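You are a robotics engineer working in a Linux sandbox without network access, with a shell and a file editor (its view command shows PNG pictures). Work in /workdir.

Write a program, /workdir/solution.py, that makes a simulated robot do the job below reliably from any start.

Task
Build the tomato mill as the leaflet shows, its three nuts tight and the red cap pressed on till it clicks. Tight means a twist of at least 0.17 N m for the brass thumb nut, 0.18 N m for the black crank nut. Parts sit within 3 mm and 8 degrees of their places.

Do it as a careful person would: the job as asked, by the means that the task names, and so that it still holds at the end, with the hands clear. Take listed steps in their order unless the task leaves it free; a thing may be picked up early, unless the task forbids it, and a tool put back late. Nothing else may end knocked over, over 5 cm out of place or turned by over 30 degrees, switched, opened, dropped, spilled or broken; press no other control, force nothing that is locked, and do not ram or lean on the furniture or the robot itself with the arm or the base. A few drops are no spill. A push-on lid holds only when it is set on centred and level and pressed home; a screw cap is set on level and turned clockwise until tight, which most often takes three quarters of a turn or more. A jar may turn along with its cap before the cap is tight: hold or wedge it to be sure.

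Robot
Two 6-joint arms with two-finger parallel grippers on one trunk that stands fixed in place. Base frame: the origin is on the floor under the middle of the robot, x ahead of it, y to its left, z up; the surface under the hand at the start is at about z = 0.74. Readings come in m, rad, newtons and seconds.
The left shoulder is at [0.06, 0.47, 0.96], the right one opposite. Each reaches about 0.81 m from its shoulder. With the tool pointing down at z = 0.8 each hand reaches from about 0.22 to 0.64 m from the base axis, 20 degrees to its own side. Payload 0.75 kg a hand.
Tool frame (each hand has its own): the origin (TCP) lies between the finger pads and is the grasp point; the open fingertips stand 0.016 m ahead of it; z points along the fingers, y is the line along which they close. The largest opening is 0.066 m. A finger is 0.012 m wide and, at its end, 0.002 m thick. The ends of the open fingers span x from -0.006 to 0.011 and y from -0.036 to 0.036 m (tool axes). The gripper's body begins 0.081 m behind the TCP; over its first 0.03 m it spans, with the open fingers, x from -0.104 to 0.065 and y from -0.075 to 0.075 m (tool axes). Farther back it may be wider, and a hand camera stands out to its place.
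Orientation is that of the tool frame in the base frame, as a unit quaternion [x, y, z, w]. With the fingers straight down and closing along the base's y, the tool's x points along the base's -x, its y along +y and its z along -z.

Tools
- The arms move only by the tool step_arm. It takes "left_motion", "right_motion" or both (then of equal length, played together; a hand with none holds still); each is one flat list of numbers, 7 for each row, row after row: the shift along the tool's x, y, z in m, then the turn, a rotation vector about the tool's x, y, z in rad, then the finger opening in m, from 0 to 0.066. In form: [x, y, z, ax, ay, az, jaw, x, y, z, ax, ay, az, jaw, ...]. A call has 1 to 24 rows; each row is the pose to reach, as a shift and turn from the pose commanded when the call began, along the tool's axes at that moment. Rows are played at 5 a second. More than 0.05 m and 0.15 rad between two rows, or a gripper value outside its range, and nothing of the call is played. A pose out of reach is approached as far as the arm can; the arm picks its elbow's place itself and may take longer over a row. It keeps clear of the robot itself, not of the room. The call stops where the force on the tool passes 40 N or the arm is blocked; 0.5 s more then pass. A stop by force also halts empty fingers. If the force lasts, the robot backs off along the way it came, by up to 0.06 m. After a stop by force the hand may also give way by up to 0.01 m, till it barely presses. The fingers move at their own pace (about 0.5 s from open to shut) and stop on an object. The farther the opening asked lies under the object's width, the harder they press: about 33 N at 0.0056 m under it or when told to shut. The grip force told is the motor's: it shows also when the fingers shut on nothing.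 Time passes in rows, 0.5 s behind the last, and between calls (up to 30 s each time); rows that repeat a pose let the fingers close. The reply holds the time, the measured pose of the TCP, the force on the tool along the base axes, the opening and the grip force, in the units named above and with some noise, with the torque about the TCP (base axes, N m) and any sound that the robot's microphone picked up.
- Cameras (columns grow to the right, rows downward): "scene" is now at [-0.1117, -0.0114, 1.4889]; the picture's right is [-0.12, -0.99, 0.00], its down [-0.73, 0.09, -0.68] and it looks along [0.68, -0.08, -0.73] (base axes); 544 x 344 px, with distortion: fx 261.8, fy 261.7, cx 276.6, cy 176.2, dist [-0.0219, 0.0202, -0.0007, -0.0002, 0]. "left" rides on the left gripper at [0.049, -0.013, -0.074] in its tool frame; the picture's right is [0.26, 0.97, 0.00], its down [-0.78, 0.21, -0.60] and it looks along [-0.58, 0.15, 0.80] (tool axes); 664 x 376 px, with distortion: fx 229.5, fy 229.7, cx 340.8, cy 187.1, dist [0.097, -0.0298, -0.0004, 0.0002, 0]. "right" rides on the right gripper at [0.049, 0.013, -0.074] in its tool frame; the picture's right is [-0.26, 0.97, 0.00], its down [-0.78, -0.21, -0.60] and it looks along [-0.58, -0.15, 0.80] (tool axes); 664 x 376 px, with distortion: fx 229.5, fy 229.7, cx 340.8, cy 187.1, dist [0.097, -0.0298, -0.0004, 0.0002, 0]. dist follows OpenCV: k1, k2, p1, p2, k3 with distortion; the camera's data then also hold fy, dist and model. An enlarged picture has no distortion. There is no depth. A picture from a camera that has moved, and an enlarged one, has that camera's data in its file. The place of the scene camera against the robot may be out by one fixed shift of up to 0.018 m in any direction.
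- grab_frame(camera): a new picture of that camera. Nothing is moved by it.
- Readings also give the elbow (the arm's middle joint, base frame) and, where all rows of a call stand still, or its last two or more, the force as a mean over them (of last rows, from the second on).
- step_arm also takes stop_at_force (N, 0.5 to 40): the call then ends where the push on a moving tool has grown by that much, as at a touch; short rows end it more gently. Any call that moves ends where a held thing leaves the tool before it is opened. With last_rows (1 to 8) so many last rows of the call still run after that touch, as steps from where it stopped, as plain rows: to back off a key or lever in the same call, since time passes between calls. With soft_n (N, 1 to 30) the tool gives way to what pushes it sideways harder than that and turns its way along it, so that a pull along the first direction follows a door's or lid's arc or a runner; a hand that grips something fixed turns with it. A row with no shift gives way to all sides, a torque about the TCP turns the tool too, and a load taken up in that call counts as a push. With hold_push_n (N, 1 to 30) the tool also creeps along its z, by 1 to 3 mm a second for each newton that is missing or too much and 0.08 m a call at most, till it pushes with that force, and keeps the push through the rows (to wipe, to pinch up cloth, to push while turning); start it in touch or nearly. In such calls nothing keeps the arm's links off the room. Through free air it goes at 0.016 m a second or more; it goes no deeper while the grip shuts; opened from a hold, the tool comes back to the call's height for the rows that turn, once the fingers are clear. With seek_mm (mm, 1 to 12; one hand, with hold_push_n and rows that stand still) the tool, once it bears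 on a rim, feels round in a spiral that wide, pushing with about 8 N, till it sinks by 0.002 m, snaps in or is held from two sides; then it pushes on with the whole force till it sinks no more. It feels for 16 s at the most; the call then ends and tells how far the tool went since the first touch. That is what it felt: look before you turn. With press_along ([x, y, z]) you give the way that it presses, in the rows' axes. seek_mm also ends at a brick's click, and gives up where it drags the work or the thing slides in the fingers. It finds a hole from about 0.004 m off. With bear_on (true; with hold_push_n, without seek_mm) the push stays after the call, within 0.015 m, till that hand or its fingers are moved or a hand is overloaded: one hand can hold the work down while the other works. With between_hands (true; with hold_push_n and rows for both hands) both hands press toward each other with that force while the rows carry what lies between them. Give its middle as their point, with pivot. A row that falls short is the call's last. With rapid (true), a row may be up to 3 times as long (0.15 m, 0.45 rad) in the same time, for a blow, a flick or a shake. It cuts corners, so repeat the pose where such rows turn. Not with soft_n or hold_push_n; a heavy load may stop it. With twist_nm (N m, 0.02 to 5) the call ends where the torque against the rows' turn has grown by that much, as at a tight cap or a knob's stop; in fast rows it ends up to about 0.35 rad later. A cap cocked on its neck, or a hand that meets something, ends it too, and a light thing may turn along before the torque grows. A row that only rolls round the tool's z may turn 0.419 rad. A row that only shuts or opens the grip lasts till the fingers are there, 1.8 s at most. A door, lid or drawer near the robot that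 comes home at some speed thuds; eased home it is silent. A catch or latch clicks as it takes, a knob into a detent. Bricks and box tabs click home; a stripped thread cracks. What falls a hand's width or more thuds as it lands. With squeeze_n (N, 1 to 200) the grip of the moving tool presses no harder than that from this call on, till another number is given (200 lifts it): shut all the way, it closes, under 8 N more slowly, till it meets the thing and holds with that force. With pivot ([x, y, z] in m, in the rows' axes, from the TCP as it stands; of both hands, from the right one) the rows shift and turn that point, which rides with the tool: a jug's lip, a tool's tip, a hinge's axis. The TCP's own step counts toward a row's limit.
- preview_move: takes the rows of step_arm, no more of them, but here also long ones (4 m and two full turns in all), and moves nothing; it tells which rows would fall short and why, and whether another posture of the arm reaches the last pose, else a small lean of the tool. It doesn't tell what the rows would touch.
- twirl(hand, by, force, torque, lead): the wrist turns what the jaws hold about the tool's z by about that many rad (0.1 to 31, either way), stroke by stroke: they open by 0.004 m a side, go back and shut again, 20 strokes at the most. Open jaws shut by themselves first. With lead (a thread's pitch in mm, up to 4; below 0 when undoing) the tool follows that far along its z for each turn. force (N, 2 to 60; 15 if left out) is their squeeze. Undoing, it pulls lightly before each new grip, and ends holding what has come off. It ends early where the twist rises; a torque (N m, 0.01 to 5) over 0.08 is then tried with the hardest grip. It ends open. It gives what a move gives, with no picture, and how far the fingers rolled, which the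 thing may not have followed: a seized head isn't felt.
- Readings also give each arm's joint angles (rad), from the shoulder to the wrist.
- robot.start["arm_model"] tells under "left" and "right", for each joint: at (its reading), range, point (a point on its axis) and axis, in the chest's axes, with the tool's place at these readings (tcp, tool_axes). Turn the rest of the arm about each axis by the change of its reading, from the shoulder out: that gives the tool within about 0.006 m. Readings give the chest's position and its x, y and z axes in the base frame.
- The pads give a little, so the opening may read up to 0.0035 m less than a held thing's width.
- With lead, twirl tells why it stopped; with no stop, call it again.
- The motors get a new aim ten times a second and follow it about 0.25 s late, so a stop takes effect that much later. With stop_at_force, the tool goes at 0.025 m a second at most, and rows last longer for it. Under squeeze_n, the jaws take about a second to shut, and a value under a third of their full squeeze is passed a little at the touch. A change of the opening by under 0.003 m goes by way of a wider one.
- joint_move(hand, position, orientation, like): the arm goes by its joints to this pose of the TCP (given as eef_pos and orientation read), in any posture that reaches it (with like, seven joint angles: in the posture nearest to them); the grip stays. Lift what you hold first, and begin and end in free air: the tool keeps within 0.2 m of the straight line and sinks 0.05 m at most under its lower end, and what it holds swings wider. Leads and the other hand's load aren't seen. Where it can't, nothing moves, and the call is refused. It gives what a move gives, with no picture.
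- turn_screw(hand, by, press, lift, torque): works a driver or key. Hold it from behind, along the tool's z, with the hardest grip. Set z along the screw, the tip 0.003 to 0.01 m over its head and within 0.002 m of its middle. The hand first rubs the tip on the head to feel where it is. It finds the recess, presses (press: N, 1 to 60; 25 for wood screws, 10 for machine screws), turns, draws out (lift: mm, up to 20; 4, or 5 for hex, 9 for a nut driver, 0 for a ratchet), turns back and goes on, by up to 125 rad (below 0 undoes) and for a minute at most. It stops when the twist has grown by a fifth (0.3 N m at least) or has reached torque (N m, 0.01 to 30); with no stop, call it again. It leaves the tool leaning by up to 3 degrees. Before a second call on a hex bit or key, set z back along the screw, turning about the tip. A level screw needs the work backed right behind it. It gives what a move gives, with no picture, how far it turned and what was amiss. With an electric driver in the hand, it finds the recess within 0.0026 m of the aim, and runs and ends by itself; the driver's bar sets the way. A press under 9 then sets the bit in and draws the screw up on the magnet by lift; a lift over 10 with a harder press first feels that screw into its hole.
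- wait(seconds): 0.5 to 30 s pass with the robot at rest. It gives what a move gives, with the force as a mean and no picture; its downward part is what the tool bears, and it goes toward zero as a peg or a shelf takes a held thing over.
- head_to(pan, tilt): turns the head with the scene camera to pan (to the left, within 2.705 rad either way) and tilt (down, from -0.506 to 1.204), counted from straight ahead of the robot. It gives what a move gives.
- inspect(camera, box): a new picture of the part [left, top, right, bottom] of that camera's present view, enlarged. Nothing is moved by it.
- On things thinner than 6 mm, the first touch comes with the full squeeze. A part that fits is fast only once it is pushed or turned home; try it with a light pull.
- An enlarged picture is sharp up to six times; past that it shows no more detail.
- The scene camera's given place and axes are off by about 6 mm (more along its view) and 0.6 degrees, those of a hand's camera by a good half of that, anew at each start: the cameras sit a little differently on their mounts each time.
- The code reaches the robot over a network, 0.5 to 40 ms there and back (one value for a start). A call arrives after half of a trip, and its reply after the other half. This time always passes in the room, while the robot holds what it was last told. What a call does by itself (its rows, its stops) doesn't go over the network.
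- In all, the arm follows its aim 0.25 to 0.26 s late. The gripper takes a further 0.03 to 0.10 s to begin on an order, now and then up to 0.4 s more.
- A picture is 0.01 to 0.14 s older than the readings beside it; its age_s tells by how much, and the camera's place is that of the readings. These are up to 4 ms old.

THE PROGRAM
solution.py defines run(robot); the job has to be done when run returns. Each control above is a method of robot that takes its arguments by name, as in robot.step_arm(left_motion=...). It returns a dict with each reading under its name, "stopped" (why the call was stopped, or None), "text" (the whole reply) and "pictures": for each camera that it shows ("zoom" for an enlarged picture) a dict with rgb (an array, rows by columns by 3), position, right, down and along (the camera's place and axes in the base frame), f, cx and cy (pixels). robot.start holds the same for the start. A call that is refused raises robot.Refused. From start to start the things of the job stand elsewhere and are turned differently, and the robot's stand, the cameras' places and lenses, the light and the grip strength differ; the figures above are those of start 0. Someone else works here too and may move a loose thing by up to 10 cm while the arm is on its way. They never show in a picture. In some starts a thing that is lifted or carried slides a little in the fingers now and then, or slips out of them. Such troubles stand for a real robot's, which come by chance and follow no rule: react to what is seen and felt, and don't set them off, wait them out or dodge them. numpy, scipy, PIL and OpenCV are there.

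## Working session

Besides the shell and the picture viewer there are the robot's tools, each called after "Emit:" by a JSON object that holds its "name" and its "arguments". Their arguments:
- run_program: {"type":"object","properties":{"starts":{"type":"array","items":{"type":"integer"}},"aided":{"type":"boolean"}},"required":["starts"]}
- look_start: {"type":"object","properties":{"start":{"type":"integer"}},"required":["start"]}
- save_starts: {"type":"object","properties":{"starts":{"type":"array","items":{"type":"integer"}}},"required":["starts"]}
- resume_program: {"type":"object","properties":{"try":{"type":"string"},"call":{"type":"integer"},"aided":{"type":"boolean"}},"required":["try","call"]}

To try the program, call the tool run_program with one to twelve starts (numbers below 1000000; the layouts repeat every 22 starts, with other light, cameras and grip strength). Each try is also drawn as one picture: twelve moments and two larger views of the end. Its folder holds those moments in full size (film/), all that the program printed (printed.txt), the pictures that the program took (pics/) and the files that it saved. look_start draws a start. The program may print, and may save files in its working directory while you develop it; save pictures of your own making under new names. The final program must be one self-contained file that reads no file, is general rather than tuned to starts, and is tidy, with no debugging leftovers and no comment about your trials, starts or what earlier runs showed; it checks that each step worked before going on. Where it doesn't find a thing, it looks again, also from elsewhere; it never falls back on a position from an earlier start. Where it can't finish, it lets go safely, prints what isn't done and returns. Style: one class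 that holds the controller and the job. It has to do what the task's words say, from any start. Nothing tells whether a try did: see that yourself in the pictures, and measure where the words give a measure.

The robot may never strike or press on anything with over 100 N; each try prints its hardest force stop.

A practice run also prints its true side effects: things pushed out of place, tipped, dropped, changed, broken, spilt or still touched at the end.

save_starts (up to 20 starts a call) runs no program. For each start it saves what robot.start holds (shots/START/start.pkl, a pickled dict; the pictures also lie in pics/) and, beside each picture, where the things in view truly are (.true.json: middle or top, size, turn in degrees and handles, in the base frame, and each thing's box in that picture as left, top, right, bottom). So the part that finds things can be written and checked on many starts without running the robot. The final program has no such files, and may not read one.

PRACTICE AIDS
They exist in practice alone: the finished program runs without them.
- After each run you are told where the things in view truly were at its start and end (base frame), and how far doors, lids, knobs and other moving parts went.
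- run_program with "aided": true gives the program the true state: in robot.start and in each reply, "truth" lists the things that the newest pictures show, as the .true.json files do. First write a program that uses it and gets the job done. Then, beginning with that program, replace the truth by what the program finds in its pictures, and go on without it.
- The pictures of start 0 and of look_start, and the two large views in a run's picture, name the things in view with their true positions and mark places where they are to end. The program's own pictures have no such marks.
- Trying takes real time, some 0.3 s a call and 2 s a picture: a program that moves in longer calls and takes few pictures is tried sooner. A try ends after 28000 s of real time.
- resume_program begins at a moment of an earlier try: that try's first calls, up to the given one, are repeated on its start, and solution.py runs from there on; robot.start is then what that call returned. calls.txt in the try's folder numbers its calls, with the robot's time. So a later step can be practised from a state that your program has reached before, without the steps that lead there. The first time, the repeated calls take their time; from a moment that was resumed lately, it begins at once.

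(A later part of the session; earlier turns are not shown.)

```bash
cd /workdir; cat src/a_geometry.py src/b_shapes.py
```

```text
"""Builds the tomato mill with two soft arms, guided by the head camera and the hand cameras.

All poses are 4 x 4 matrices in the base frame unless their name says otherwise. The head camera
finds the parts; every later picture refines one Kalman filter over the parts' poses and the
errors of the arms' readings. Each part is fetched by a planned grasp, measured in the fingers,
lowered into its seat and looked at again before the next step begins.
"""
from collections import namedtuple
from contextlib import suppress
from itertools import product
from types import SimpleNamespace

import cv2
import numpy as np
from scipy.spatial import ConvexHull
from scipy.spatial.transform import Rotation

MM = 0.001
TABLE = 0.74
X, Y, Z = np.eye(3)


# ---------------------------------------------------------------- poses

def rot_x(a):
    c, s = np.cos(a), np.sin(a)
    return np.array([[1.0, 0, 0], [0, c, -s], [0, s, c]])


def rot_y(a):
    c, s = np.cos(a), np.sin(a)
    return np.array([[c, 0, s], [0, 1.0, 0], [-s, 0, c]])


def rot_z(a):
    c, s = np.cos(a), np.sin(a)
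    return np.array([[c, -s, 0], [s, c, 0], [0, 0, 1.0]])


def rot(vector):
    return cv2.Rodrigues(np.array(vector, float))[0]


def rotvec(R):
    return Rotation.from_matrix(R).as_rotvec()


def pose(R=None, p=(0, 0, 0)):
    T = np.eye(4)
    if R is not None:
        T[:3, :3] = R
    T[:3, 3] = p
    return T


def shift(p):
    return pose(None, p)


def spin(a):
    return pose(rot_z(a))


def inv(T):
    return pose(T[:3, :3].T, -T[:3, :3].T @ T[:3, 3])


def apply(T, P):
    return np.asarray(P) @ T[:3, :3].T + T[:3, 3]


def norm(v):
    return np.linalg.norm(v, axis=-1)


def unit(v):
    return v / (norm(v)[..., None] + 1e-12)


def wrap(a, period=2 * np.pi):
    return (a + period / 2) % period - period / 2


def heading(v):
    return np.arctan2(v[1], v[0])


def angle(u, v):
    return np.arccos(np.clip(unit(u) @ unit(v), -1, 1))


def twist(A, B):
    """The shift of the origin and the turn that lead from pose A to pose B."""
    return np.r_[B[:3, 3] - A[:3, 3], rotvec(B[:3, :3] @ A[:3, :3].T)]


def nudged(T, x, pivot=None):
    """T shifted by x[:3] and turned by x[3:] about the pivot, which is its origin by default."""
    pivot = T[:3, 3] if pivot is None else pivot
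    R = rot(x[3:])
    return pose(R, pivot + x[:3] - R @ pivot) @ T


def lever(source, target):
    """Turns a small move about the point source into the same move about the point target."""
    A = np.eye(6)
    A[:3, 3:] = np.cross(np.eye(3), target - source).T
    return A


def gap_to_line(P, a, b):
    """How far the points P lie from the stretch between a and b."""
    t = np.clip(((P - a) * (b - a)).sum(axis=-1) / (norm(b - a) ** 2 + 1e-12), 0, 1)
    return norm(P - a - t[..., None] * (b - a))


def spread(*sigmas):
    """A covariance from six deviations: three in mm, three in degrees."""
    return np.diag(np.r_[np.array(sigmas[:3]) * MM, np.radians(sigmas[3:])] ** 2)


# ---------------------------------------------------------------- the arms

SIDE = {'left': -1.0, 'right': 1.0}
OTHER = {'left': 'right', 'right': 'left'}
UPPER_ARM, FOREARM, HAND = np.array([0.05955, 0, 0.3]), 0.3, 0.1997
STRAIGHT = heading(UPPER_ARM[::-2])
JOINT_LOW = np.array([-0.9, -1.6, STRAIGHT + 0.3, -2.2, 0.12, -2.95])
JOINT_HIGH = np.array([2.2, 1.22, 2.75, 2.2, 2.12, 2.95])
OPEN = 0.066


def shoulder(hand):
    return np.array([0.06, -0.47 * SIDE[hand], 0.96])


def chain(hand, q):
    """The tool's pose, and the axis and a point on the axis of each joint."""
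    s, base = SIDE[hand], shoulder(hand)
    waist = rot_z(s * q[0])
    elbow = base + waist @ rot_y(q[1]) @ UPPER_ARM
    forearm = waist @ rot_y(q[1] + q[2])
    wrist = elbow + forearm[:, 2] * FOREARM
    rolled = forearm @ rot_z(s * q[3])
    R = rolled @ rot_y(q[4]) @ rot_z(s * q[5])
    axes = np.array([s * Z, waist[:, 1], waist[:, 1], s * forearm[:, 2], rolled[:, 1], s * R[:, 2]])
    return pose(R, wrist + R[:, 2] * HAND), axes, np.array([base, base, elbow, wrist, wrist, wrist])


def forward(hand, q):
    return chain(hand, q)[0]


def jacobian(hand, q):
    T, axes, points = chain(hand, q)
    return np.vstack([np.cross(axes, T[:3, 3] - points).T, axes.T])


def inverse(hand, T):
    """The joint angles for one or many tool poses, with the elbow up; NaN where they lie out of reach."""
    s, upper = SIDE[hand], np.hypot(UPPER_ARM[0], UPPER_ARM[2])
    x, y, z = np.moveaxis(T[..., :3, 3] - T[..., :3, 2] * HAND - shoulder(hand), -1, 0)
    cosine = (x * x + y * y + z * z - upper ** 2 - FOREARM ** 2) / (2 * upper * FOREARM)
    bend, waist = np.arccos(np.where(np.abs(cosine) < 1, cosine, np.nan)), np.arctan2(y, x)
    lift = np.arctan2(np.hypot(x, y), z) - np.arctan2(FOREARM * np.sin(bend), upper + FOREARM * cosine)
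    cw, sw, cp, sp = np.cos(waist), np.sin(waist), np.cos(lift + bend), np.sin(lift + bend)
    forearm = np.stack([cw * cp, sw * cp, -sp, -sw, cw, 0 * cw, cw * sp, sw * sp, cp], axis=-1)
    M = forearm.reshape(*np.shape(x), 3, 3) @ T[..., :3, :3]
    return np.stack([s * waist, lift - STRAIGHT, bend + STRAIGHT, s * np.arctan2(M[..., 1, 2], M[..., 0, 2]),
                     np.arccos(np.clip(M[..., 2, 2], -1, 1)), s * np.arctan2(M[..., 2, 1], -M[..., 2, 0])], axis=-1)


def joint_loads(hand, q, force=np.zeros(3)):
    """The torques on the joints from the arm's own weight and from a force on the tool."""
    T, axes, points = chain(hand, q)
    places = np.array([0.35 * points[1] + 0.65 * points[2], (points[2] + points[3]) / 2,
                       apply(T, [-0.01, 0, -0.105]), T[:3, 3]])
    forces = np.array([-7.8 * Z, -7.4 * Z, -7.6 * Z, force])
    borne = np.arange(6)[:, None] <= np.array([1, 3, 5, 5])
    moments = np.cross(places - points[:, None], forces)
    return np.einsum('jkx,jx,jk->j', moments, axes, borne)


def pointing(hand, p, tilt=0.0, roll=0.0, lean=0.0):
    """A tool pose at p that points down, tilted away from the shoulder and leaning to one side."""
    s = SIDE[hand]
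    return pose(rot_z(heading(p - shoulder(hand))) @ rot_x(s * lean) @ rot_y(np.pi - tilt) @ rot_z(s * roll), p)


def camera_mount(hand):
    """The nominal pose of a hand's camera in its tool frame."""
    s = SIDE[hand]
    along = unit(np.array([-0.5770, -0.1528 * s, 0.8023]))
    down = unit(np.cross(along, [-0.2558 * s, 0.9667, 0]))
    return pose(np.c_[np.cross(down, along), down, along], [0.0485, 0.01285 * s, -0.0734])


# ---------------------------------------------------------------- shapes (built in mm, kept in m)

STUD, PIN = 93.7, 58.1
Shape = namedtuple('Shape', 'curves flanks cones blocks balls', defaults=([], [], [], [], []))


def join(*pieces):
    return Shape(*(sum(field, []) for field in zip(*pieces)))


def curve(points, closed=False):
    P = np.array(points, float) * MM
    if closed:
        P = np.vstack([P, P[:1]])
    return Shape(curves=[(P, np.r_[0, np.cumsum(norm(np.diff(P, axis=0)))])])


def circle(r, z, x=0.0):
    a = np.linspace(0, 2 * np.pi, 96, endpoint=False)
    return curve(np.c_[x + r * np.cos(a), r * np.sin(a), np.full(96, z)], True)


def lathe(profile, x=0.0, rims=(), flanks=()):
    """A body of revolution; rims: corners that show as circles; flanks: stretches with an outline."""
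    cones = [np.array([x, *a, *b]) * MM for a, b in zip(profile, profile[1:])]
    return join(Shape(cones=cones, flanks=[cones[i] for i in flanks]), *(circle(*profile[i], x) for i in rims))


def block(corners):
    planes = ConvexHull(np.array(corners, float) * MM).equations
    return Shape(blocks=[np.unique(planes.round(7), axis=0)])


def at_height(outline, z):
    return np.c_[outline, np.full(len(outline), z)]


def prism(outline, z0, z1, foot=False, uprights=False):
    low, top = at_height(outline, z0), at_height(outline, z1)
    return join(block(np.vstack([low, top])), curve(top, True), *[curve(low, True)] * foot,
                *[curve(ends) for ends in zip(low, top)] * uprights)


def oblong(x0, x1, half):
    return np.array([(x1, half), (x0, half), (x0, -half), (x1, -half)], float)


def rounded(x0, x1, half, r):
    return np.array([corner + r * np.array([np.cos(a), np.sin(a)])
                     for i, corner in enumerate(oblong(x0 + r, x1 - r, half - r))
                     for a in np.linspace(0, np.pi / 2, 7) + i * np.pi / 2])


def post(x):
    return lathe([(7.4, 13), (7.4, 135.2), (3, 135.2), (3, 157), (2, 158), (0, 158)], x, (1, 4), (0, 2))


def tab(s):
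    corners = np.array([(74, 11.9), (105.7, 11.9), (105.7, -11.9), (74, -11.9)]) * [s, 1]
    return join(block(np.vstack([at_height(corners, 63.3), at_height(corners, 65.8)])),
                curve(at_height(corners, 65.8)), circle(3.65, 65.8, STUD * s))


def blade(a):
    low = np.array([(12, 0, 0), (44.1, 0, 0)]) @ rot_z(a).T
    top = at_height(oblong(12, 44.3, 0.9), 20.3) @ rot_z(a + 0.368).T
    return join(block(np.vstack([low, top])), curve(top[[1, 0, 3, 2]]), curve([low[1], (top[0] + top[3]) / 2]))


def nut(r, top, height, knurl):
    return lathe([(0, 0), (3.6, 0), (8, 0), (8, knurl), (r, knurl), (r, height - 1), (top, height), (3.05, height),
                  (0, height)], rims=(1, 2, 4, 6, 7), flanks=(2, 4))


def finger(s, opening):
    tip = np.array([(-1, 0.2, 16), (8.6, 0.2, 16), (8.6, 1.85, 16), (-1, 1.85, 16)])
    run = np.array([(-22.5, 6, -44), (20.8, 6, -44), (20.8, 27.8, -44), (-22.5, 27.8, -44)]) - tip
    bulge = np.array([(x, y, z) for x, z in ((21, -48), (28, -57), (30, -62), (29, -69), (20, -73)) for y in (0, 30)])
    body, bulge, edge = ((P + [0, opening / 2 / MM, 0]) * [1, s, 1] for P in (
        np.vstack([tip, tip + 1.4 * run]), bulge, np.vstack([tip[0] + 0.9 * run[0], tip[:3], tip[2] + 0.7 * run[2]])))
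    return join(block(body), block(bulge), curve(edge))


def fingers(opening):
    return join(finger(1, opening), finger(-1, opening))


SHAPES = {
    'stand': join(prism(rounded(-114.3, 114.3, 59.3, 24.9), 0, 13), post(STUD), post(-STUD),
                  lathe([(43.3, 13), (41.2, 17.5), (37.6, 13)], rims=(0, 1, 2))),
    'bowl': lathe([(0, 3.7), (32, 3.7), (48, 22), (57.4, 51.4), (61, 51.8), (52, 22), (33, 0)], rims=(1, 3, 4)),
    'hopper': join(tab(1), tab(-1),
                   lathe([(41.6, 0), (41.6, 2.9), (48.1, 2.9), (48.1, 10), (70.1, 65.8), (73.7, 65.8), (50.6, 10),
                          (50.6, 0), (41.6, 0)], rims=(1, 2, 4, 5), flanks=(5,))),
    'sieve': lathe([(46.9, 0), (46.9, 2.3), (8, 2.3), (8, 20), (3.6, 20), (0, 20)], rims=(1, 2, 3, 4), flanks=(2,)),
    'rotor': join(lathe([(0, 19), (12.6, 19), (12.6, 24), (5.4, 24), (5.4, 71.9), (0, 71.9)], 0, (2, 4), (1, 3)),
                  prism(oblong(-3.4, 3.4, 3.4), 71.9, 79.8, uprights=True),
                  lathe([(3, 79.8), (3, 91), (2, 92), (0, 92)], rims=(2,), flanks=(0,)),
                  *(blade(k * np.pi / 2) for k in range(4))),
    'bridge': join(prism(oblong(-105.7, 105.7, 11.9), 0, 9.2, foot=True, uprights=True),
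                   circle(5.9, 9.5), circle(3.4, 9.5, STUD), circle(3.4, 9.5, -STUD)),
    'crank': join(prism(rounded(-11.5, 67.8, 10, 7.6), 0, 8.8, foot=True),
                  curve(at_height(oblong(-3.8, 3.8, 3.8), 8.8), True),
                  lathe([(4.43, 8.8), (4.43, 45.6), (3.1, 45.6), (3.1, 53.9), (2.1, 54.9), (0, 54.9)],
                        PIN, (0, 1, 4), (0, 2))),
    'grip': lathe([(0, 0), (9.95, 0), (12.4, 9), (12.7, 18), (12.4, 27), (9.95, 36), (5.85, 36), (0, 36)],
                  rims=(1, 5, 6), flanks=(1, 2, 3, 4)),
    'brass': nut(12.6, 11.7, 13, 4.0),
    'black': nut(14.0, 13.5, 14, 4.0),
    'cap': lathe([(0, 0), (3.3, 0), (8.67, 0), (8.67, 12.85), (8, 14), (0, 14)], rims=(1, 2, 3), flanks=(2,)),
}


def edges(shape, eye, spacing):
    """Points and tangents of a shape's edges and outlines, for an eye in the shape's frame."""
    curves = list(shape.curves)
    for x, r0, z0, r1, z1 in shape.flanks:
        cosine = (r0 + (r1 - r0) * (eye[2] - z0) / (z1 - z0)) / (np.hypot(eye[0] - x, eye[1]) + 1e-9)
        if abs(cosine) < 0.97:
            for a in np.arctan2(eye[1], eye[0] - x) + np.arccos(cosine) * np.array([1, -1]):
                ends = np.array([[x + r * np.cos(a), r * np.sin(a), z] for r, z in ((r0, z0), (r1, z1))])
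                curves.append((ends, np.array([0, np.hypot(r1 - r0, z1 - z0)])))
    points, tangents = [], []
    for P, run in curves:
        count = max(int(run[-1] / spacing), 12 if len(P) > 40 else 1)
        at = (np.arange(count) + 0.5) * run[-1] / count
        i = np.searchsorted(run, at) - 1
        tangents.append(unit(P[i + 1] - P[i]))
        points.append(P[i] + tangents[-1] * (at - run[i])[:, None])
    return np.vstack(points), np.vstack(tangents)


def hidden(shape, P, eye, slack):
    """Which of the points P the shape hides from the eye; a slack below 0 swells its blocks."""
    D = eye - P
    near = 0.8 * MM / norm(D)
    found = np.zeros(len(P), bool)
    with np.errstate(divide='ignore', invalid='ignore'):
        for x, r0, z0, r1, z1 in shape.cones:
            px, py = P[:, 0] - x, P[:, 1]
            if z0 == z1:
                t = (z0 - P[:, 2]) / D[:, 2]
                r = np.hypot(px + t * D[:, 0], py + t * D[:, 1])
                found |= (t > near) & (t < 1) & (r > min(r0, r1)) & (r < max(r0, r1))
                continue
            slope = (r1 - r0) / (z1 - z0)
            r, dr = r0 - 0.05 * MM + slope * (P[:, 2] - z0), slope * D[:, 2]
            a = D[:, 0] ** 2 + D[:, 1] ** 2 - dr ** 2
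            b = px * D[:, 0] + py * D[:, 1] - r * dr
            root = np.sqrt(b * b - a * (px * px + py * py - r * r))
            for t in ((-b - root) / a, (-b + root) / a):
                z = P[:, 2] + t * D[:, 2]
                found |= (t > near) & (t < 1) & (z > min(z0, z1)) & (z < max(z0, z1))
        for planes in shape.blocks:
            rate = D @ planes[:, :3].T
            t = -(P @ planes[:, :3].T + planes[:, 3] + slack) / rate
            enter, leave = np.where(rate < 0, t, 0).max(axis=1), np.where(rate >= 0, t, 1).min(axis=1)
            found |= np.maximum(enter, 0) < np.minimum(leave, 1)
    for balls in shape.balls:
        found |= np.any(gap_to_line(balls[:, None, :3], P, eye) < balls[:, 3:], axis=0)
    return found


def distance(shape, P):
    """How far the points P, in the shape's frame, lie from its surface."""
    least = np.full(len(P), np.inf)
    for x, r0, z0, r1, z1 in shape.cones:
        r, z, dr, dz = np.hypot(P[:, 0] - x, P[:, 1]) - r0, P[:, 2] - z0, r1 - r0, z1 - z0
        t = np.clip((r * dr + z * dz) / (dr * dr + dz * dz), 0, 1)
        least = np.minimum(least, np.hypot(r - t * dr, z - t * dz))
    for planes in shape.blocks:
        least = np.minimum(least, (P @ planes[:, :3].T + planes[:, 3]).max(axis=1))
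    return least
```

```bash
cd /workdir; cat src/c_vision.py src/d_grasps.py src/e_tables.py
```

```text
# ---------------------------------------------------------------- pictures
# A body is a pair of a shape and its pose. Screens are bodies that only hide others.

def make_picture(rgb, f, centre, eye):
    """An undistorted picture; eye is the camera's pose in the frame that bodies are given in."""
    log = np.log(cv2.GaussianBlur(rgb.astype(np.float32), (0, 0), 0.8) + 14)
    grey = log.mean(axis=2, keepdims=True)
    return SimpleNamespace(rgb=rgb, f=f, centre=np.array(centre), eye=eye, size=np.array(rgb.shape[1::-1]),
                           image=grey + 2.0 * cv2.GaussianBlur(log - grey, (0, 0), 0.7), half=None, field=None)


def halved(picture):
    if picture.half is None:
        picture.half = make_picture(cv2.pyrDown(picture.rgb), picture.f / 2, picture.centre / 2, None)
    picture.half.eye = picture.eye
    return picture.half


def project(picture, P):
    C = apply(inv(picture.eye), P)
    return picture.centre + picture.f * C[..., :2] / np.maximum(C[..., 2:], 1e-4), C[..., 2]


def on_plane(picture, uv, z):
    """Where the rays through the pixels uv meet the level plane at height z."""
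    ray = ((np.asarray(uv) - picture.centre) / picture.f) @ picture.eye[:3, :2].T + picture.eye[:3, 2]
    return picture.eye[:3, 3] + ray * (z - picture.eye[2, 3]) / np.minimum(ray[..., 2:], -1e-3)


def outline(picture, bodies, screens=(), pixels=5.0, margin=3):
    """The bodies' visible edge points: in space, in the picture, and their normals there."""
    eye, found = picture.eye[:3, 3], []
    for shape, T in bodies:
        local = apply(inv(T), eye)
        depth = max(0.05, min(norm(P[0] - local) for P, _ in shape.curves))
        P, tangent = edges(shape, local, pixels * depth / picture.f)
        found.append((apply(T, P), tangent @ T[:3, :3].T))
    P, tangent = (np.vstack(x) for x in zip(*found))
    uv, depth = project(picture, P)
    along = (project(picture, P + 1e-4 * tangent)[0] - uv) * depth[:, None] / (1e-4 * picture.f)
    keep = (depth > 0.02) & np.all((uv > margin) & (uv < picture.size - 1 - margin), axis=1) & (norm(along) > 0.25)
    for group, slack in ((bodies, 0.2 * MM), (screens, -1.0 * MM)):
        for shape, T in group:
            if keep.any():
                keep[keep] = ~hidden(shape, apply(inv(T), P[keep]), apply(inv(T), eye), slack)
    return P[keep], uv[keep], unit(along[keep])[:, ::-1] * [1, -1]


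def steps_across(picture, uv, normal, reach=7):
    """Strength and sub-pixel offset of the picture's edges along each normal."""
    s = np.arange(-reach - 2, reach + 3)
    line, side = uv[:, None] + s[:, None] * normal[:, None], (normal[:, ::-1] * [1, -1])[:, None]
    profile = sum(cv2.remap(picture.image, (line + k * side).astype(np.float32), None, cv2.INTER_LINEAR,
                            borderMode=cv2.BORDER_REPLICATE) for k in (-1.5, 0, 1.5)) / 3
    slope = norm(profile[:, 2:] - profile[:, :-2])
    a, b, c = slope[:, :-2], slope[:, 1:-1], slope[:, 2:]
    peak, strength = (b > a) & (b >= c), np.maximum(b - 0.035, 0)
    offset = s[2:-2] + np.where(peak, 0.5 * (a - c) / np.minimum(a - 2 * b + c, -1e-9), 0)
    return np.where(peak, strength / (strength + 0.1), 0), offset


Fit = namedtuple('Fit', 'move information share count')


def fit(pictures, bodies, pivot, prior, screens=(), reaches=(6, 4, 3, 2), start=np.zeros(6)):
    """Moves the bodies as one, about the pivot, till their edges meet those of the pictures.

    prior is the covariance of the move. share tells how many of the count edge points were met."""
    move, stiffness = np.array(start, float), np.linalg.inv(prior)
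    for reach in reaches:
        moved, terms = [(shape, nudged(T, move, pivot)) for shape, T in bodies], []
        scale = 2 ** max(0, int(np.ceil(np.log2(reach / 6))))
        for picture in pictures:
            for _ in range(scale.bit_length() - 1):
                picture = halved(picture)
            P, uv, normal = outline(picture, moved, screens)
            if len(P) >= 4:
                C = apply(inv(picture.eye), P)
                slope = np.c_[normal, -(normal * C[:, :2]).sum(1) / C[:, 2]] * (picture.f / C[:, 2:])
                slope = slope @ picture.eye[:3, :3].T
                terms.append((np.c_[slope, np.cross(P - pivot - move[:3], slope)], *steps_across(picture, uv, normal)))
        if not terms:
            if scale > 1:
                continue
            return Fit(np.zeros(6), np.zeros((6, 6)), 0.0, 0)
        J, strength, offset = (np.vstack(x) for x in zip(*terms))
        step, each = np.zeros(6), np.arange(len(J))
        for width in reach / scale * np.array([1.0, 0.8, 0.6, 0.5, 0.5]):
            miss = offset - (J @ step)[:, None]
            score = strength * np.exp(-0.5 * (miss / width) ** 2)
            best = each, score.argmax(axis=1)
            weight = score[best] / (1 + (miss[best] / width) ** 2)
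            information = J.T @ (J * weight[:, None])
            step = np.linalg.solve(information + stiffness, J.T @ (weight * offset[best]) - stiffness @ move)
        move = np.r_[move[:3] + step[:3], rotvec(rot(step[3:]) @ rot(move[3:]))]
    met = (np.abs(miss[best]) < np.maximum(1.2, 0.27 * MM * norm(J[:, :3]))) & (strength[best] > 0.2)
    return Fit(move, information, float(met.mean()), len(J))


def directions(picture):
    """The picture's edge directions as doubled angles, saturating with contrast."""
    if picture.field is None:
        gx, gy = (cv2.Sobel(picture.image, cv2.CV_32F, i, 1 - i, scale=0.25) for i in (1, 0))
        xx, yy, xy = (gx * gx).sum(2), (gy * gy).sum(2), (gx * gy).sum(2)
        picture.field = cv2.GaussianBlur(np.dstack([xx - yy, 2 * xy]) / (xx + yy + 0.15 ** 2)[..., None], (0, 0), 1.0)
    return picture.field


def doubled(normal):
    return np.c_[normal[:, 0] ** 2 - normal[:, 1] ** 2, 2 * normal[:, 0] * normal[:, 1]]


def agreement(picture, bodies, screens=()):
    """How well the picture's edges run along the bodies' outline, from -1 to 1."""
    _, uv, normal = outline(picture, bodies, screens, pixels=2.5)
    u, v = np.round(uv).astype(int).T
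    return float((directions(picture)[v, u] * doubled(normal)).sum() / max(len(uv), 8))


def slide(picture, bodies, reach, screens=(), count=3):
    """The best scores and shifts, in pixels and within reach, of the bodies' outline over the picture."""
    uv, scale = outline(picture, bodies, margin=-reach)[1], 1
    while len(uv) and np.ptp(uv, axis=0).max() / scale > 130 and scale < 4:
        picture, scale = halved(picture), 2 * scale
    reach = int(reach / scale) + 1
    _, uv, normal = outline(picture, bodies, screens, pixels=2.5, margin=-reach // 2)
    if len(uv) < 4:
        return []
    cell, pad = np.round(uv).astype(int), 2 * reach + 2
    low = cell.min(axis=0)
    template = np.zeros((*(np.ptp(cell, axis=0) + 1)[::-1], 2), np.float32)
    np.add.at(template, (cell[:, 1] - low[1], cell[:, 0] - low[0]), doubled(normal) / len(uv))
    u, v = low + pad - reach
    window = np.pad(directions(picture), ((pad, pad), (pad, pad), (0, 0)))[
        v:v + template.shape[0] + 2 * reach, u:u + template.shape[1] + 2 * reach]
    score = cv2.matchTemplate(window, template, cv2.TM_CCORR)
    v, u = np.nonzero(score >= cv2.dilate(score, np.ones((5, 5), np.uint8)))
    return [(score[v[i], u[i]], (np.array([u[i], v[i]]) - reach) * scale) for i in np.argsort(-score[v, u])[:count]]


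def surprise(found, prior):
    return found.move @ np.linalg.solve(prior, found.move)


def merit(found, prior):
    return found.share - 0.003 * surprise(found, prior)


def match(picture, bodies, pivot, prior, screens=(), count=3):
    """Like fit, but first searches the picture as far as the prior allows."""
    uv, depth = project(picture, pivot)
    gain = np.c_[np.eye(2), -(uv - picture.centre) / picture.f] @ picture.eye[:3, :3].T * picture.f / max(depth, 0.02)
    blur = gain @ prior[:3, :3] @ gain.T + np.eye(2)
    reach = min(3.0 * np.sqrt(np.linalg.eigvalsh(blur)[1]), 150)
    starts = [np.zeros(2)] + [by for _, by in slide(picture, bodies, int(reach), screens, count)] * bool(reach > 5)
    size = max(norm(apply(T, P) - pivot).max() for shape, T in bodies for P, _ in shape.curves)
    swing = 2.5 * np.sqrt(np.trace(prior[3:, 3:])) * size * picture.f / max(depth, 0.02)
    reaches = [(5, 4, 3, 2, 2)] + [(r, r / 2, r / 2, 6, 4, 3, 2, 2) for r in (12, 24, 48) if r < 1.5 * swing]
    fits = [fit([picture], bodies, pivot, prior, screens, steps, prior[:, :3] @ gain.T @ np.linalg.solve(blur, by))
            for by in starts for steps in reaches]
    return max(fits, key=lambda found: merit(found, prior))


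# ---------------------------------------------------------------- grasps

# pose: the tool in the part's frame; final: good enough to mount the part with, not just to move it.
Grasp = namedtuple('Grasp', 'pose width opening tilt final cost')
Transfer = namedtuple('Transfer', 'cost hand grasp turn')
TILTS = (0.0, 0.15, 0.3, 0.45, 0.6, 0.7, 0.8, 0.9, 1.0, 1.1, -0.2)
EASY_MARGINS = np.array([0.2, 0.2, 0.45, 0.5, 0.53, 0.6, 0.2, 0.2, 0.3, 0.5, 0.15, 0.6])
LEAST_MARGINS = np.tile([0.06, 0.02, 0.05, 0.1, 0.04, 0.08], 2)
STAND_OFF, LIFT = 0.055, 0.04


def pinch(point, azimuth, tilt, lean=0.0, depth=6.0, floor=1.5):
    """The tool's pose with its pads on a point (mm) at depth behind the tips, and the tips above floor."""
    R = rot_z(azimuth) @ rot_x(lean) @ rot_y(np.pi - tilt)
    p = np.array(point, float) - R @ [np.clip(8 * abs(tilt), 0, 3), 0, 16 - depth]
    lowest = min((p + R @ [x, 0, 16])[2] for x in (-1, 8.6))
    return pose(R, (p + max(0.0, floor - lowest) * Z) * MM)


def grasps(kind):
    """The ways to take a part that stands upright."""
    found = []

    def add(point, width, azimuths=(0.0,), steepest=0.8, room=18, cost=0.0, **how):
        for azimuth, tilt in product(azimuths, TILTS):
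            found.append(Grasp(pinch(rot_z(azimuth) @ point if 'lean' in how else point, azimuth, tilt, **how),
                               width * MM, (width + room) * MM, tilt, abs(tilt) <= steepest, cost + 1.5 * tilt ** 2))

    if kind == 'bowl':
        for s in (1, -1):
            add((0, 56.5 * s, 43), 4, room=26, lean=-0.29 * s, depth=8)
    elif kind == 'hopper':
        for s, azimuth in product((1, -1), (-0.6, -0.3, 0.0, 0.3, 0.6)):
            add((0, 68.2 * s, 56), 3, [azimuth], room=26, cost=azimuth ** 2, lean=-0.38 * s, depth=9)
    elif kind == 'sieve':
        add((0, 0, 13), 16, steepest=0.3, depth=7, floor=5)
    elif kind == 'rotor':
        add((0, 0, 60), 10.8, np.arange(6) * np.pi / 12, depth=9)
    elif kind == 'bridge':
        for x in (-40, 0, 25, 60):
            add((x, 0, 5), 24, cost=((x - 25) / 60) ** 2, depth=4)
        for lean in (-0.12, 0.12):
            add((0, 0, 7), 24, steepest=-1, cost=2.0, lean=lean, depth=4)
    elif kind == 'crank':
        add((24, 0, 5), 20, [np.pi], depth=4)
        add((28, 0, 5), 20, [0.0], cost=0.5, depth=4)
        add((PIN, 0, 32), 8.9, np.arange(24) * np.pi / 12, cost=2.0, depth=8)
    elif kind == 'grip':
        add((0, 0, 21), 25, depth=8)
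        add((0, 0, 29), 24, steepest=-1, cost=1.0, depth=5)
    elif kind == 'cap':
        add((0, 0, 8), 17.3, steepest=0.45, floor=2.5)
    else:
        add((0, 0, 8.8), 24.9 if kind == 'brass' else 27.5, steepest=0, floor=2.5)
    return found


def rests(kind):
    """The ways in which a part can come to lie on the table: upright first, then on its side, then upside down."""
    found = []
    for R in [np.eye(3)] + FALLS.get(kind, []):
        points = edges(SHAPES[kind], R.T @ (9 * Y), MM)[0]
        found.append(pose(R, -(points @ R[2]).min() * Z) if found else np.eye(4))
    return found


def rest_of(kind, T):
    return min(rests(kind), key=lambda rest: 5 * abs(rest[2, 2] - T[2, 2]) + norm(rest[2, :3] - T[2, :3]))


def turning_grasps(kind, rest, goal):
    """The ways to take a part that lies in one rest with which it can be put down in another."""
    point, width = WAISTS[kind]
    ways = [Grasp(inv(rest) @ pinch(apply(rest, np.array(point) * MM) / MM, azimuth, tilt, depth=4), width * MM,
                  (width + 16) * MM, tilt, False, 0.0) for azimuth in (0, np.pi) for tilt in np.arange(-9, 12) * 0.1]
    balls = np.vstack([FINGER_BALLS, BODY_BALLS])
    return [way for way in ways if all(
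        np.all(apply(T @ way.pose, balls[:, :3])[:, 2] > balls[:, 3]) for T in (rest, goal))]


def backed(T, far=STAND_OFF):
    """Where one or many tool poses are come to from: back along the fingers, or more steeply if they slant much."""
    back = -T[..., :3, 2]
    rise = np.clip((0.8 - back[..., 2:]) * 6, 0, 1.2) * (back[..., 2:] > 0.45)
    moved = np.array(T)
    moved[..., :3, 3] += far * unit(back + rise * Z)
    return moved


def finger_balls():
    """Balls (x, y, z, radius in mm) that fill one finger, counted from its pad."""
    balls = []
    for t, count in ((0.025, 3), (0.12, 3), (0.24, 3), (0.38, 3), (0.56, 3), (0.8, 3), (1.1, 2), (1.4, 2)):
        r = 0.8 + 10.1 * t
        balls += [(x, 1.0 + 15.9 * t, 16 - 60 * t, r) for x in np.linspace(r - 1 - 21.5 * t, 8.6 + 12.2 * t - r, count)]
    return np.array(balls)


FINGER_BALLS = finger_balls() * MM
BODY_BALLS = np.array([(x, y, -97, 16) for x in (-21, 6) for y in np.linspace(-61, 61, 7)]
                      + [(x, 0, z, 26) for x in (-42, -62, -82) for z in (-102, -130)]
                      + [(46, y, z, 23) for y in (-16, 16) for z in (-90, -112)]
                      + [(0, 0, z, 42) for z in (-135, -165, -200)]) * MM
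DECK = block([(x, y, z) for x in (-300, 175) for y in (-700, 700) for z in (0, 833)])


def nimbleness(radius):
    """The gaps round the fingertips' small balls count for more: they are led more closely."""
    return np.clip(6 * MM / radius, 1, 5)


def part_balls(shape):
    points = edges(shape, np.array([9.0, 0, 0]), 0.014)[0]
    return np.c_[points, np.full(len(points), 6 * MM)]


def posture_cost(q):
    """Grows as an arm stretches, folds, or nears a joint's limit or the wrist's singularity."""
    margins = np.concatenate([q - JOINT_LOW, JOINT_HIGH - q], axis=-1)
    cost = 2.0 * np.sum(np.clip(1 - margins / EASY_MARGINS, 0, 1) ** 2, axis=-1)
    cost += 0.15 * q[..., 3] ** 2 + 0.03 * q[..., 5] ** 2 + 6 * np.clip(2 - (margins / LEAST_MARGINS).min(axis=-1), 0, 1)
    return np.where(np.all(margins > LEAST_MARGINS, axis=-1), cost, np.inf)


def spine(kind, T):
    """The ends of the line along a part's footprint; the footprint lies within half_width of it."""
    kind = KINDS[kind]
    return [(T @ [kind.middle + s * (kind.radius - kind.half_width), 0, 0, 1])[..., :2] for s in (1, -1)]


def middle_of(kind, T):
    return apply(T, [KINDS[kind].middle, 0, KINDS[kind].height / 2])


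def girth(kind):
    return np.hypot(KINDS[kind].radius, KINDS[kind].height / 2)


def depth_doubt(kind, ray):
    """A part that is a little larger than its model looks nearer; ray leads from the camera to it."""
    along = np.r_[ray * (0.005 + 0.2 * MM / girth(kind)), 0, 0, 0]
    return np.outer(along, along)


def spins(period):
    """Turns about z in steps of period, or all round if that is 0."""
    return np.array([spin(a) for a in np.arange(0, 2 * np.pi - 1e-6, period or np.pi / 18)])


# ---------------------------------------------------------------- what is known beforehand

PARTS = {'stand': 'stand', 'bowl': 'bowl', 'hopper': 'hopper', 'sieve': 'sieve', 'rotor': 'rotor',
         'bridge': 'bridge', 'first brass nut': 'brass', 'second brass nut': 'brass', 'crank': 'crank',
         'black nut': 'black', 'grip': 'grip', 'cap': 'cap'}

# turn: the angle after which a part looks the same again, 0 for a round one; weight in N.
Kind = namedtuple('Kind', 'radius half_width height middle turn weight colour')
KINDS = {
    'stand': Kind(0.122, 0.068, 0.158, 0.0, np.pi, 0.0, 'green'),
    'bowl': Kind(0.061, 0.061, 0.052, 0.0, 0.0, 2.0, 'red'),
    'hopper': Kind(0.107, 0.074, 0.066, 0.0, np.pi, 2.0, 'grey'),
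    'sieve': Kind(0.047, 0.047, 0.020, 0.0, 0.0, 0.7, 'grey'),
    'rotor': Kind(0.045, 0.045, 0.092, 0.0, np.pi / 2, 0.8, 'grey'),
    'bridge': Kind(0.107, 0.014, 0.010, 0.0, np.pi, 1.0, 'green'),
    'crank': Kind(0.041, 0.011, 0.055, 0.028, 2 * np.pi, 0.5, 'green'),
    'grip': Kind(0.013, 0.013, 0.036, 0.0, 0.0, 0.1, 'brown'),
    'brass': Kind(0.013, 0.013, 0.013, 0.0, 0.0, 0.2, 'yellow'),
    'black': Kind(0.014, 0.014, 0.014, 0.0, 0.0, 0.1, 'black'),
    'cap': Kind(0.009, 0.009, 0.014, 0.0, 0.0, 0.05, 'red'),
}

# How the small parts can topple, and where they are then taken: a point and the width there, in mm.
SIDEWAYS, UPSIDE_DOWN = rot_y(np.pi / 2), rot_y(np.pi)
FALLS = {'brass': [SIDEWAYS, UPSIDE_DOWN], 'black': [SIDEWAYS, UPSIDE_DOWN], 'cap': [SIDEWAYS, UPSIDE_DOWN],
         'grip': [SIDEWAYS], 'crank': [rot_y(1.72) @ rot_z(s * np.pi / 2) for s in (1, -1)],
         'rotor': [rot_y(1.92) @ rot_z(np.pi / 4 - 0.37)]}
WAISTS = {'brass': ((0, 0, 8.8), 24.9), 'black': ((0, 0, 8.8), 27.5), 'cap': ((0, 0, 8.6), 17.3),
          'grip': ((0, 0, 21), 25), 'crank': ((PIN, 0, 32), 8.9), 'rotor': ((0, 0, 60), 10.8)}

# Ranges of redness, blueness and brightness, as logarithms against the table's wood.
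COLOURS = {
    'green': ((-9, -0.25), (-9, 9), (-9, 9)),
    'red': ((0.36, 9), (-0.05, 9), (-9, 9)),
    'yellow': ((-0.1, 0.4), (-9, -0.38), (-9, 9)),
    'grey': ((-0.25, -0.02), (0.09, 9), (-0.9, 0.15)),
    'brown': ((0.1, 0.6), (-0.4, 0.2), (-9, -0.85)),
    'black': ((-0.25, 0.08), (0.05, 9), (-9, -0.65)),
    'white': ((-0.25, -0.04), (0.12, 9), (-0.35, 9)),
}
TABLE_AREA = np.array([[0.19, -0.72], [0.76, 0.68]])

# An arm's errors: joint offsets, joint flex per N m, shifts of its base and its tip, and a local rest.
ERROR_GROUPS = (6, 12, 15, 18)
ARM_DOUBT = np.diag(np.r_[np.radians([1, 1, 1, 2.5, 2.5, 2.5]), np.radians([0, 0.15, 0.3, 0.6, 0.6, 0]), [2 * MM] * 6,
                          [1.0 * MM] * 3, np.radians([0.18] * 3)] ** 2)
POSTURE_SCALE = np.array([1.0, 1.0, 1.0, 0.7, 0.7, 0.4])
HEAD_DOUBT = spread(10, 10, 10, 0.7, 0.7, 0.7)

# How far beyond a joint's reading its aim must lie: per N m of load, at rest, and against the friction.
DRIVE = np.array([[-13, 0, 4.5], [-2.7, 0, 3.3], [-3, 0, 3.4], [-14.5, 0, 0.6], [-11, 0, 0.6], [-20, -6, 0]]) * 1e-3
DRIVE_DOUBT = np.array([[0, 1, 1.5], [0.6, 2, 0.7], [0.6, 2, 0.7], [2, 1.5, 0], [2, 1.5, 0], [0, 2, 0]]) * 1e-3
DRIVE_DRIFT, DRIVE_NOISE = np.diag([0, 0.9e-3, 0.05e-3]) ** 2, 2e-3
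SHOULDER, WRIST, FLICK = np.eye(6)[1], np.arange(6) > 2, 0.026 * np.eye(6)[5]
FINE = np.array([0.3 * MM, 0.3 * MM, 0.6 * MM, 0.007, 0.007, 0.006])

# Where the right hand looks over the table from (the left one mirrors it): place, tilt, roll, lean.
SURVEY = [((0.28, -0.40, 1.03), 0.35, -0.4, 0.3), ((0.50, -0.36, 1.06), 0.1, -1.9, 0.0),
          ((0.56, -0.21, 1.08), 0.5, -2.6, 0.0), ((0.40, -0.20, 1.04), -0.1, -0.6, -0.4),
          ((0.32, -0.08, 1.04), 0.05, 0.9, 0.0), ((0.46, -0.04, 1.07), 0.5, 2.3, 0.2),
          ((0.34, -0.24, 1.06), 0.1, 0.3, 0.3)]
PARKED = np.array([-0.05, -0.55, 2.1, 0.0, 1.55, 0.0])


SHAPE_DOUBT = spread(0.2, 0.2, 0.3, 0.2, 0.2, 0.2)
HELD_DOUBTS = [spread(0.7, 0.4, 0.5, 0.4, 0.6, 0.4), spread(2, 0.6, 2, 3, 5, 2), spread(6, 1, 6, 8, 15, 5)]
TABLE_SLIP, MILL_SLIP, CRANK_TURN = spread(12, 12, 0, 0, 0, 8), spread(4, 4, 0, 0, 0, 2.5), spread(0, 0, 0, 0, 0, 9)
SEAT_DOUBT, LOOSE_DOUBT = spread(0.7, 0.7, 0.7, 0.5, 0.5, 1), spread(2, 2, 4, 3, 3, 5)
THREAD_DOUBTS = [spread(0.2, 0.2, 0.4, 0.2, 0.2, 0), spread(2, 2, 2, 1, 1, 0)]
CRANKED = ('crank', 'black', 'grip', 'cap')
PADS = np.array([0, 0, 9 * MM])
LEAST_SHARE, LEAST_SCORE = 0.5, 0.35
TOUCH, BEARING, LEAD, WAIST_LEAD = 4.0, 8.0, 0.011, 0.095
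PITCH, TIGHT, CRANK_PLAY = 1.0 * MM, 0.26, 0.16
ROLLS, NUT_OPENING, NUT_GRASP = np.linspace(-2.7, 2.7, 19), 0.038, 0.0205
RAISED = np.array([0, -0.08, 1.46, 0, 1.6, 0])

# Where each part goes, in mm: the part that it is placed by and its place on that one; the heights above that
# place at which it is clear of the mill, first meets something and counts as in; how far to the side it may then
# seem to be; the points that have to mate.
Seat = namedtuple('Seat', 'support place clear entry floor aside points', defaults=(6, [(0, 0, 0)]))
HOLES = np.array([(STUD, 0, 0), (-STUD, 0, 0)])
SEATS = {
    'bowl': Seat('stand', (0, 0, 14), 50, 4, 2.5, 1.5),
    'hopper': Seat('stand', (0, 0, 72.3), 60, 22.4, 3, points=HOLES + (0, 0, 63.3)),
    'sieve': Seat('hopper', (0, 0, 2.9), 85, 9, 2.5),
    'rotor': Seat('sieve', (0, 0, 4.1), 85, 16, 2.5, 15),
    'bridge': Seat('stand', (0, 0, 138.5), 55, 19.5, 3, points=HOLES),
    'first brass nut': Seat('stand', (STUD, 0, 147.7), 35, 10.3, 8.3),
    'second brass nut': Seat('stand', (-STUD, 0, 147.7), 35, 10.3, 8.3),
    'crank': Seat('rotor', (0, 0, 71.9), 45, 20.1, 2.5),
    'black nut': Seat('rotor', (0, 0, 80.7), 35, 11.3, 9.3),
    'grip': Seat('crank', (PIN, 0, 8.8), 65, 46.1, 2.5),
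    'cap': Seat('crank', (PIN, 0, 45.6), 30, 9.3, 3),
}


def built_place(name):
    """Where a part belongs in the stand's frame, with the crank along its x."""
    return np.array(SEATS[name].place) * MM + built_place(SEATS[name].support) if name in SEATS else np.zeros(3)


def workability(sites):
    """The reach that is to spare, for one or many poses of the stand.

    Each nut needs one arm straight above it, and the other arm has to get at the crank."""
    ranges = np.array([[norm((sites @ [x * MM, 0, 0, 1])[..., :2] - shoulder(hand)[:2]) for hand in SIDE]
                       for x in (0, STUD, -STUD)])
    return np.minimum(0.552 - ranges.min(axis=1).max(axis=0), 0.70 - ranges[0].max(axis=0))
```

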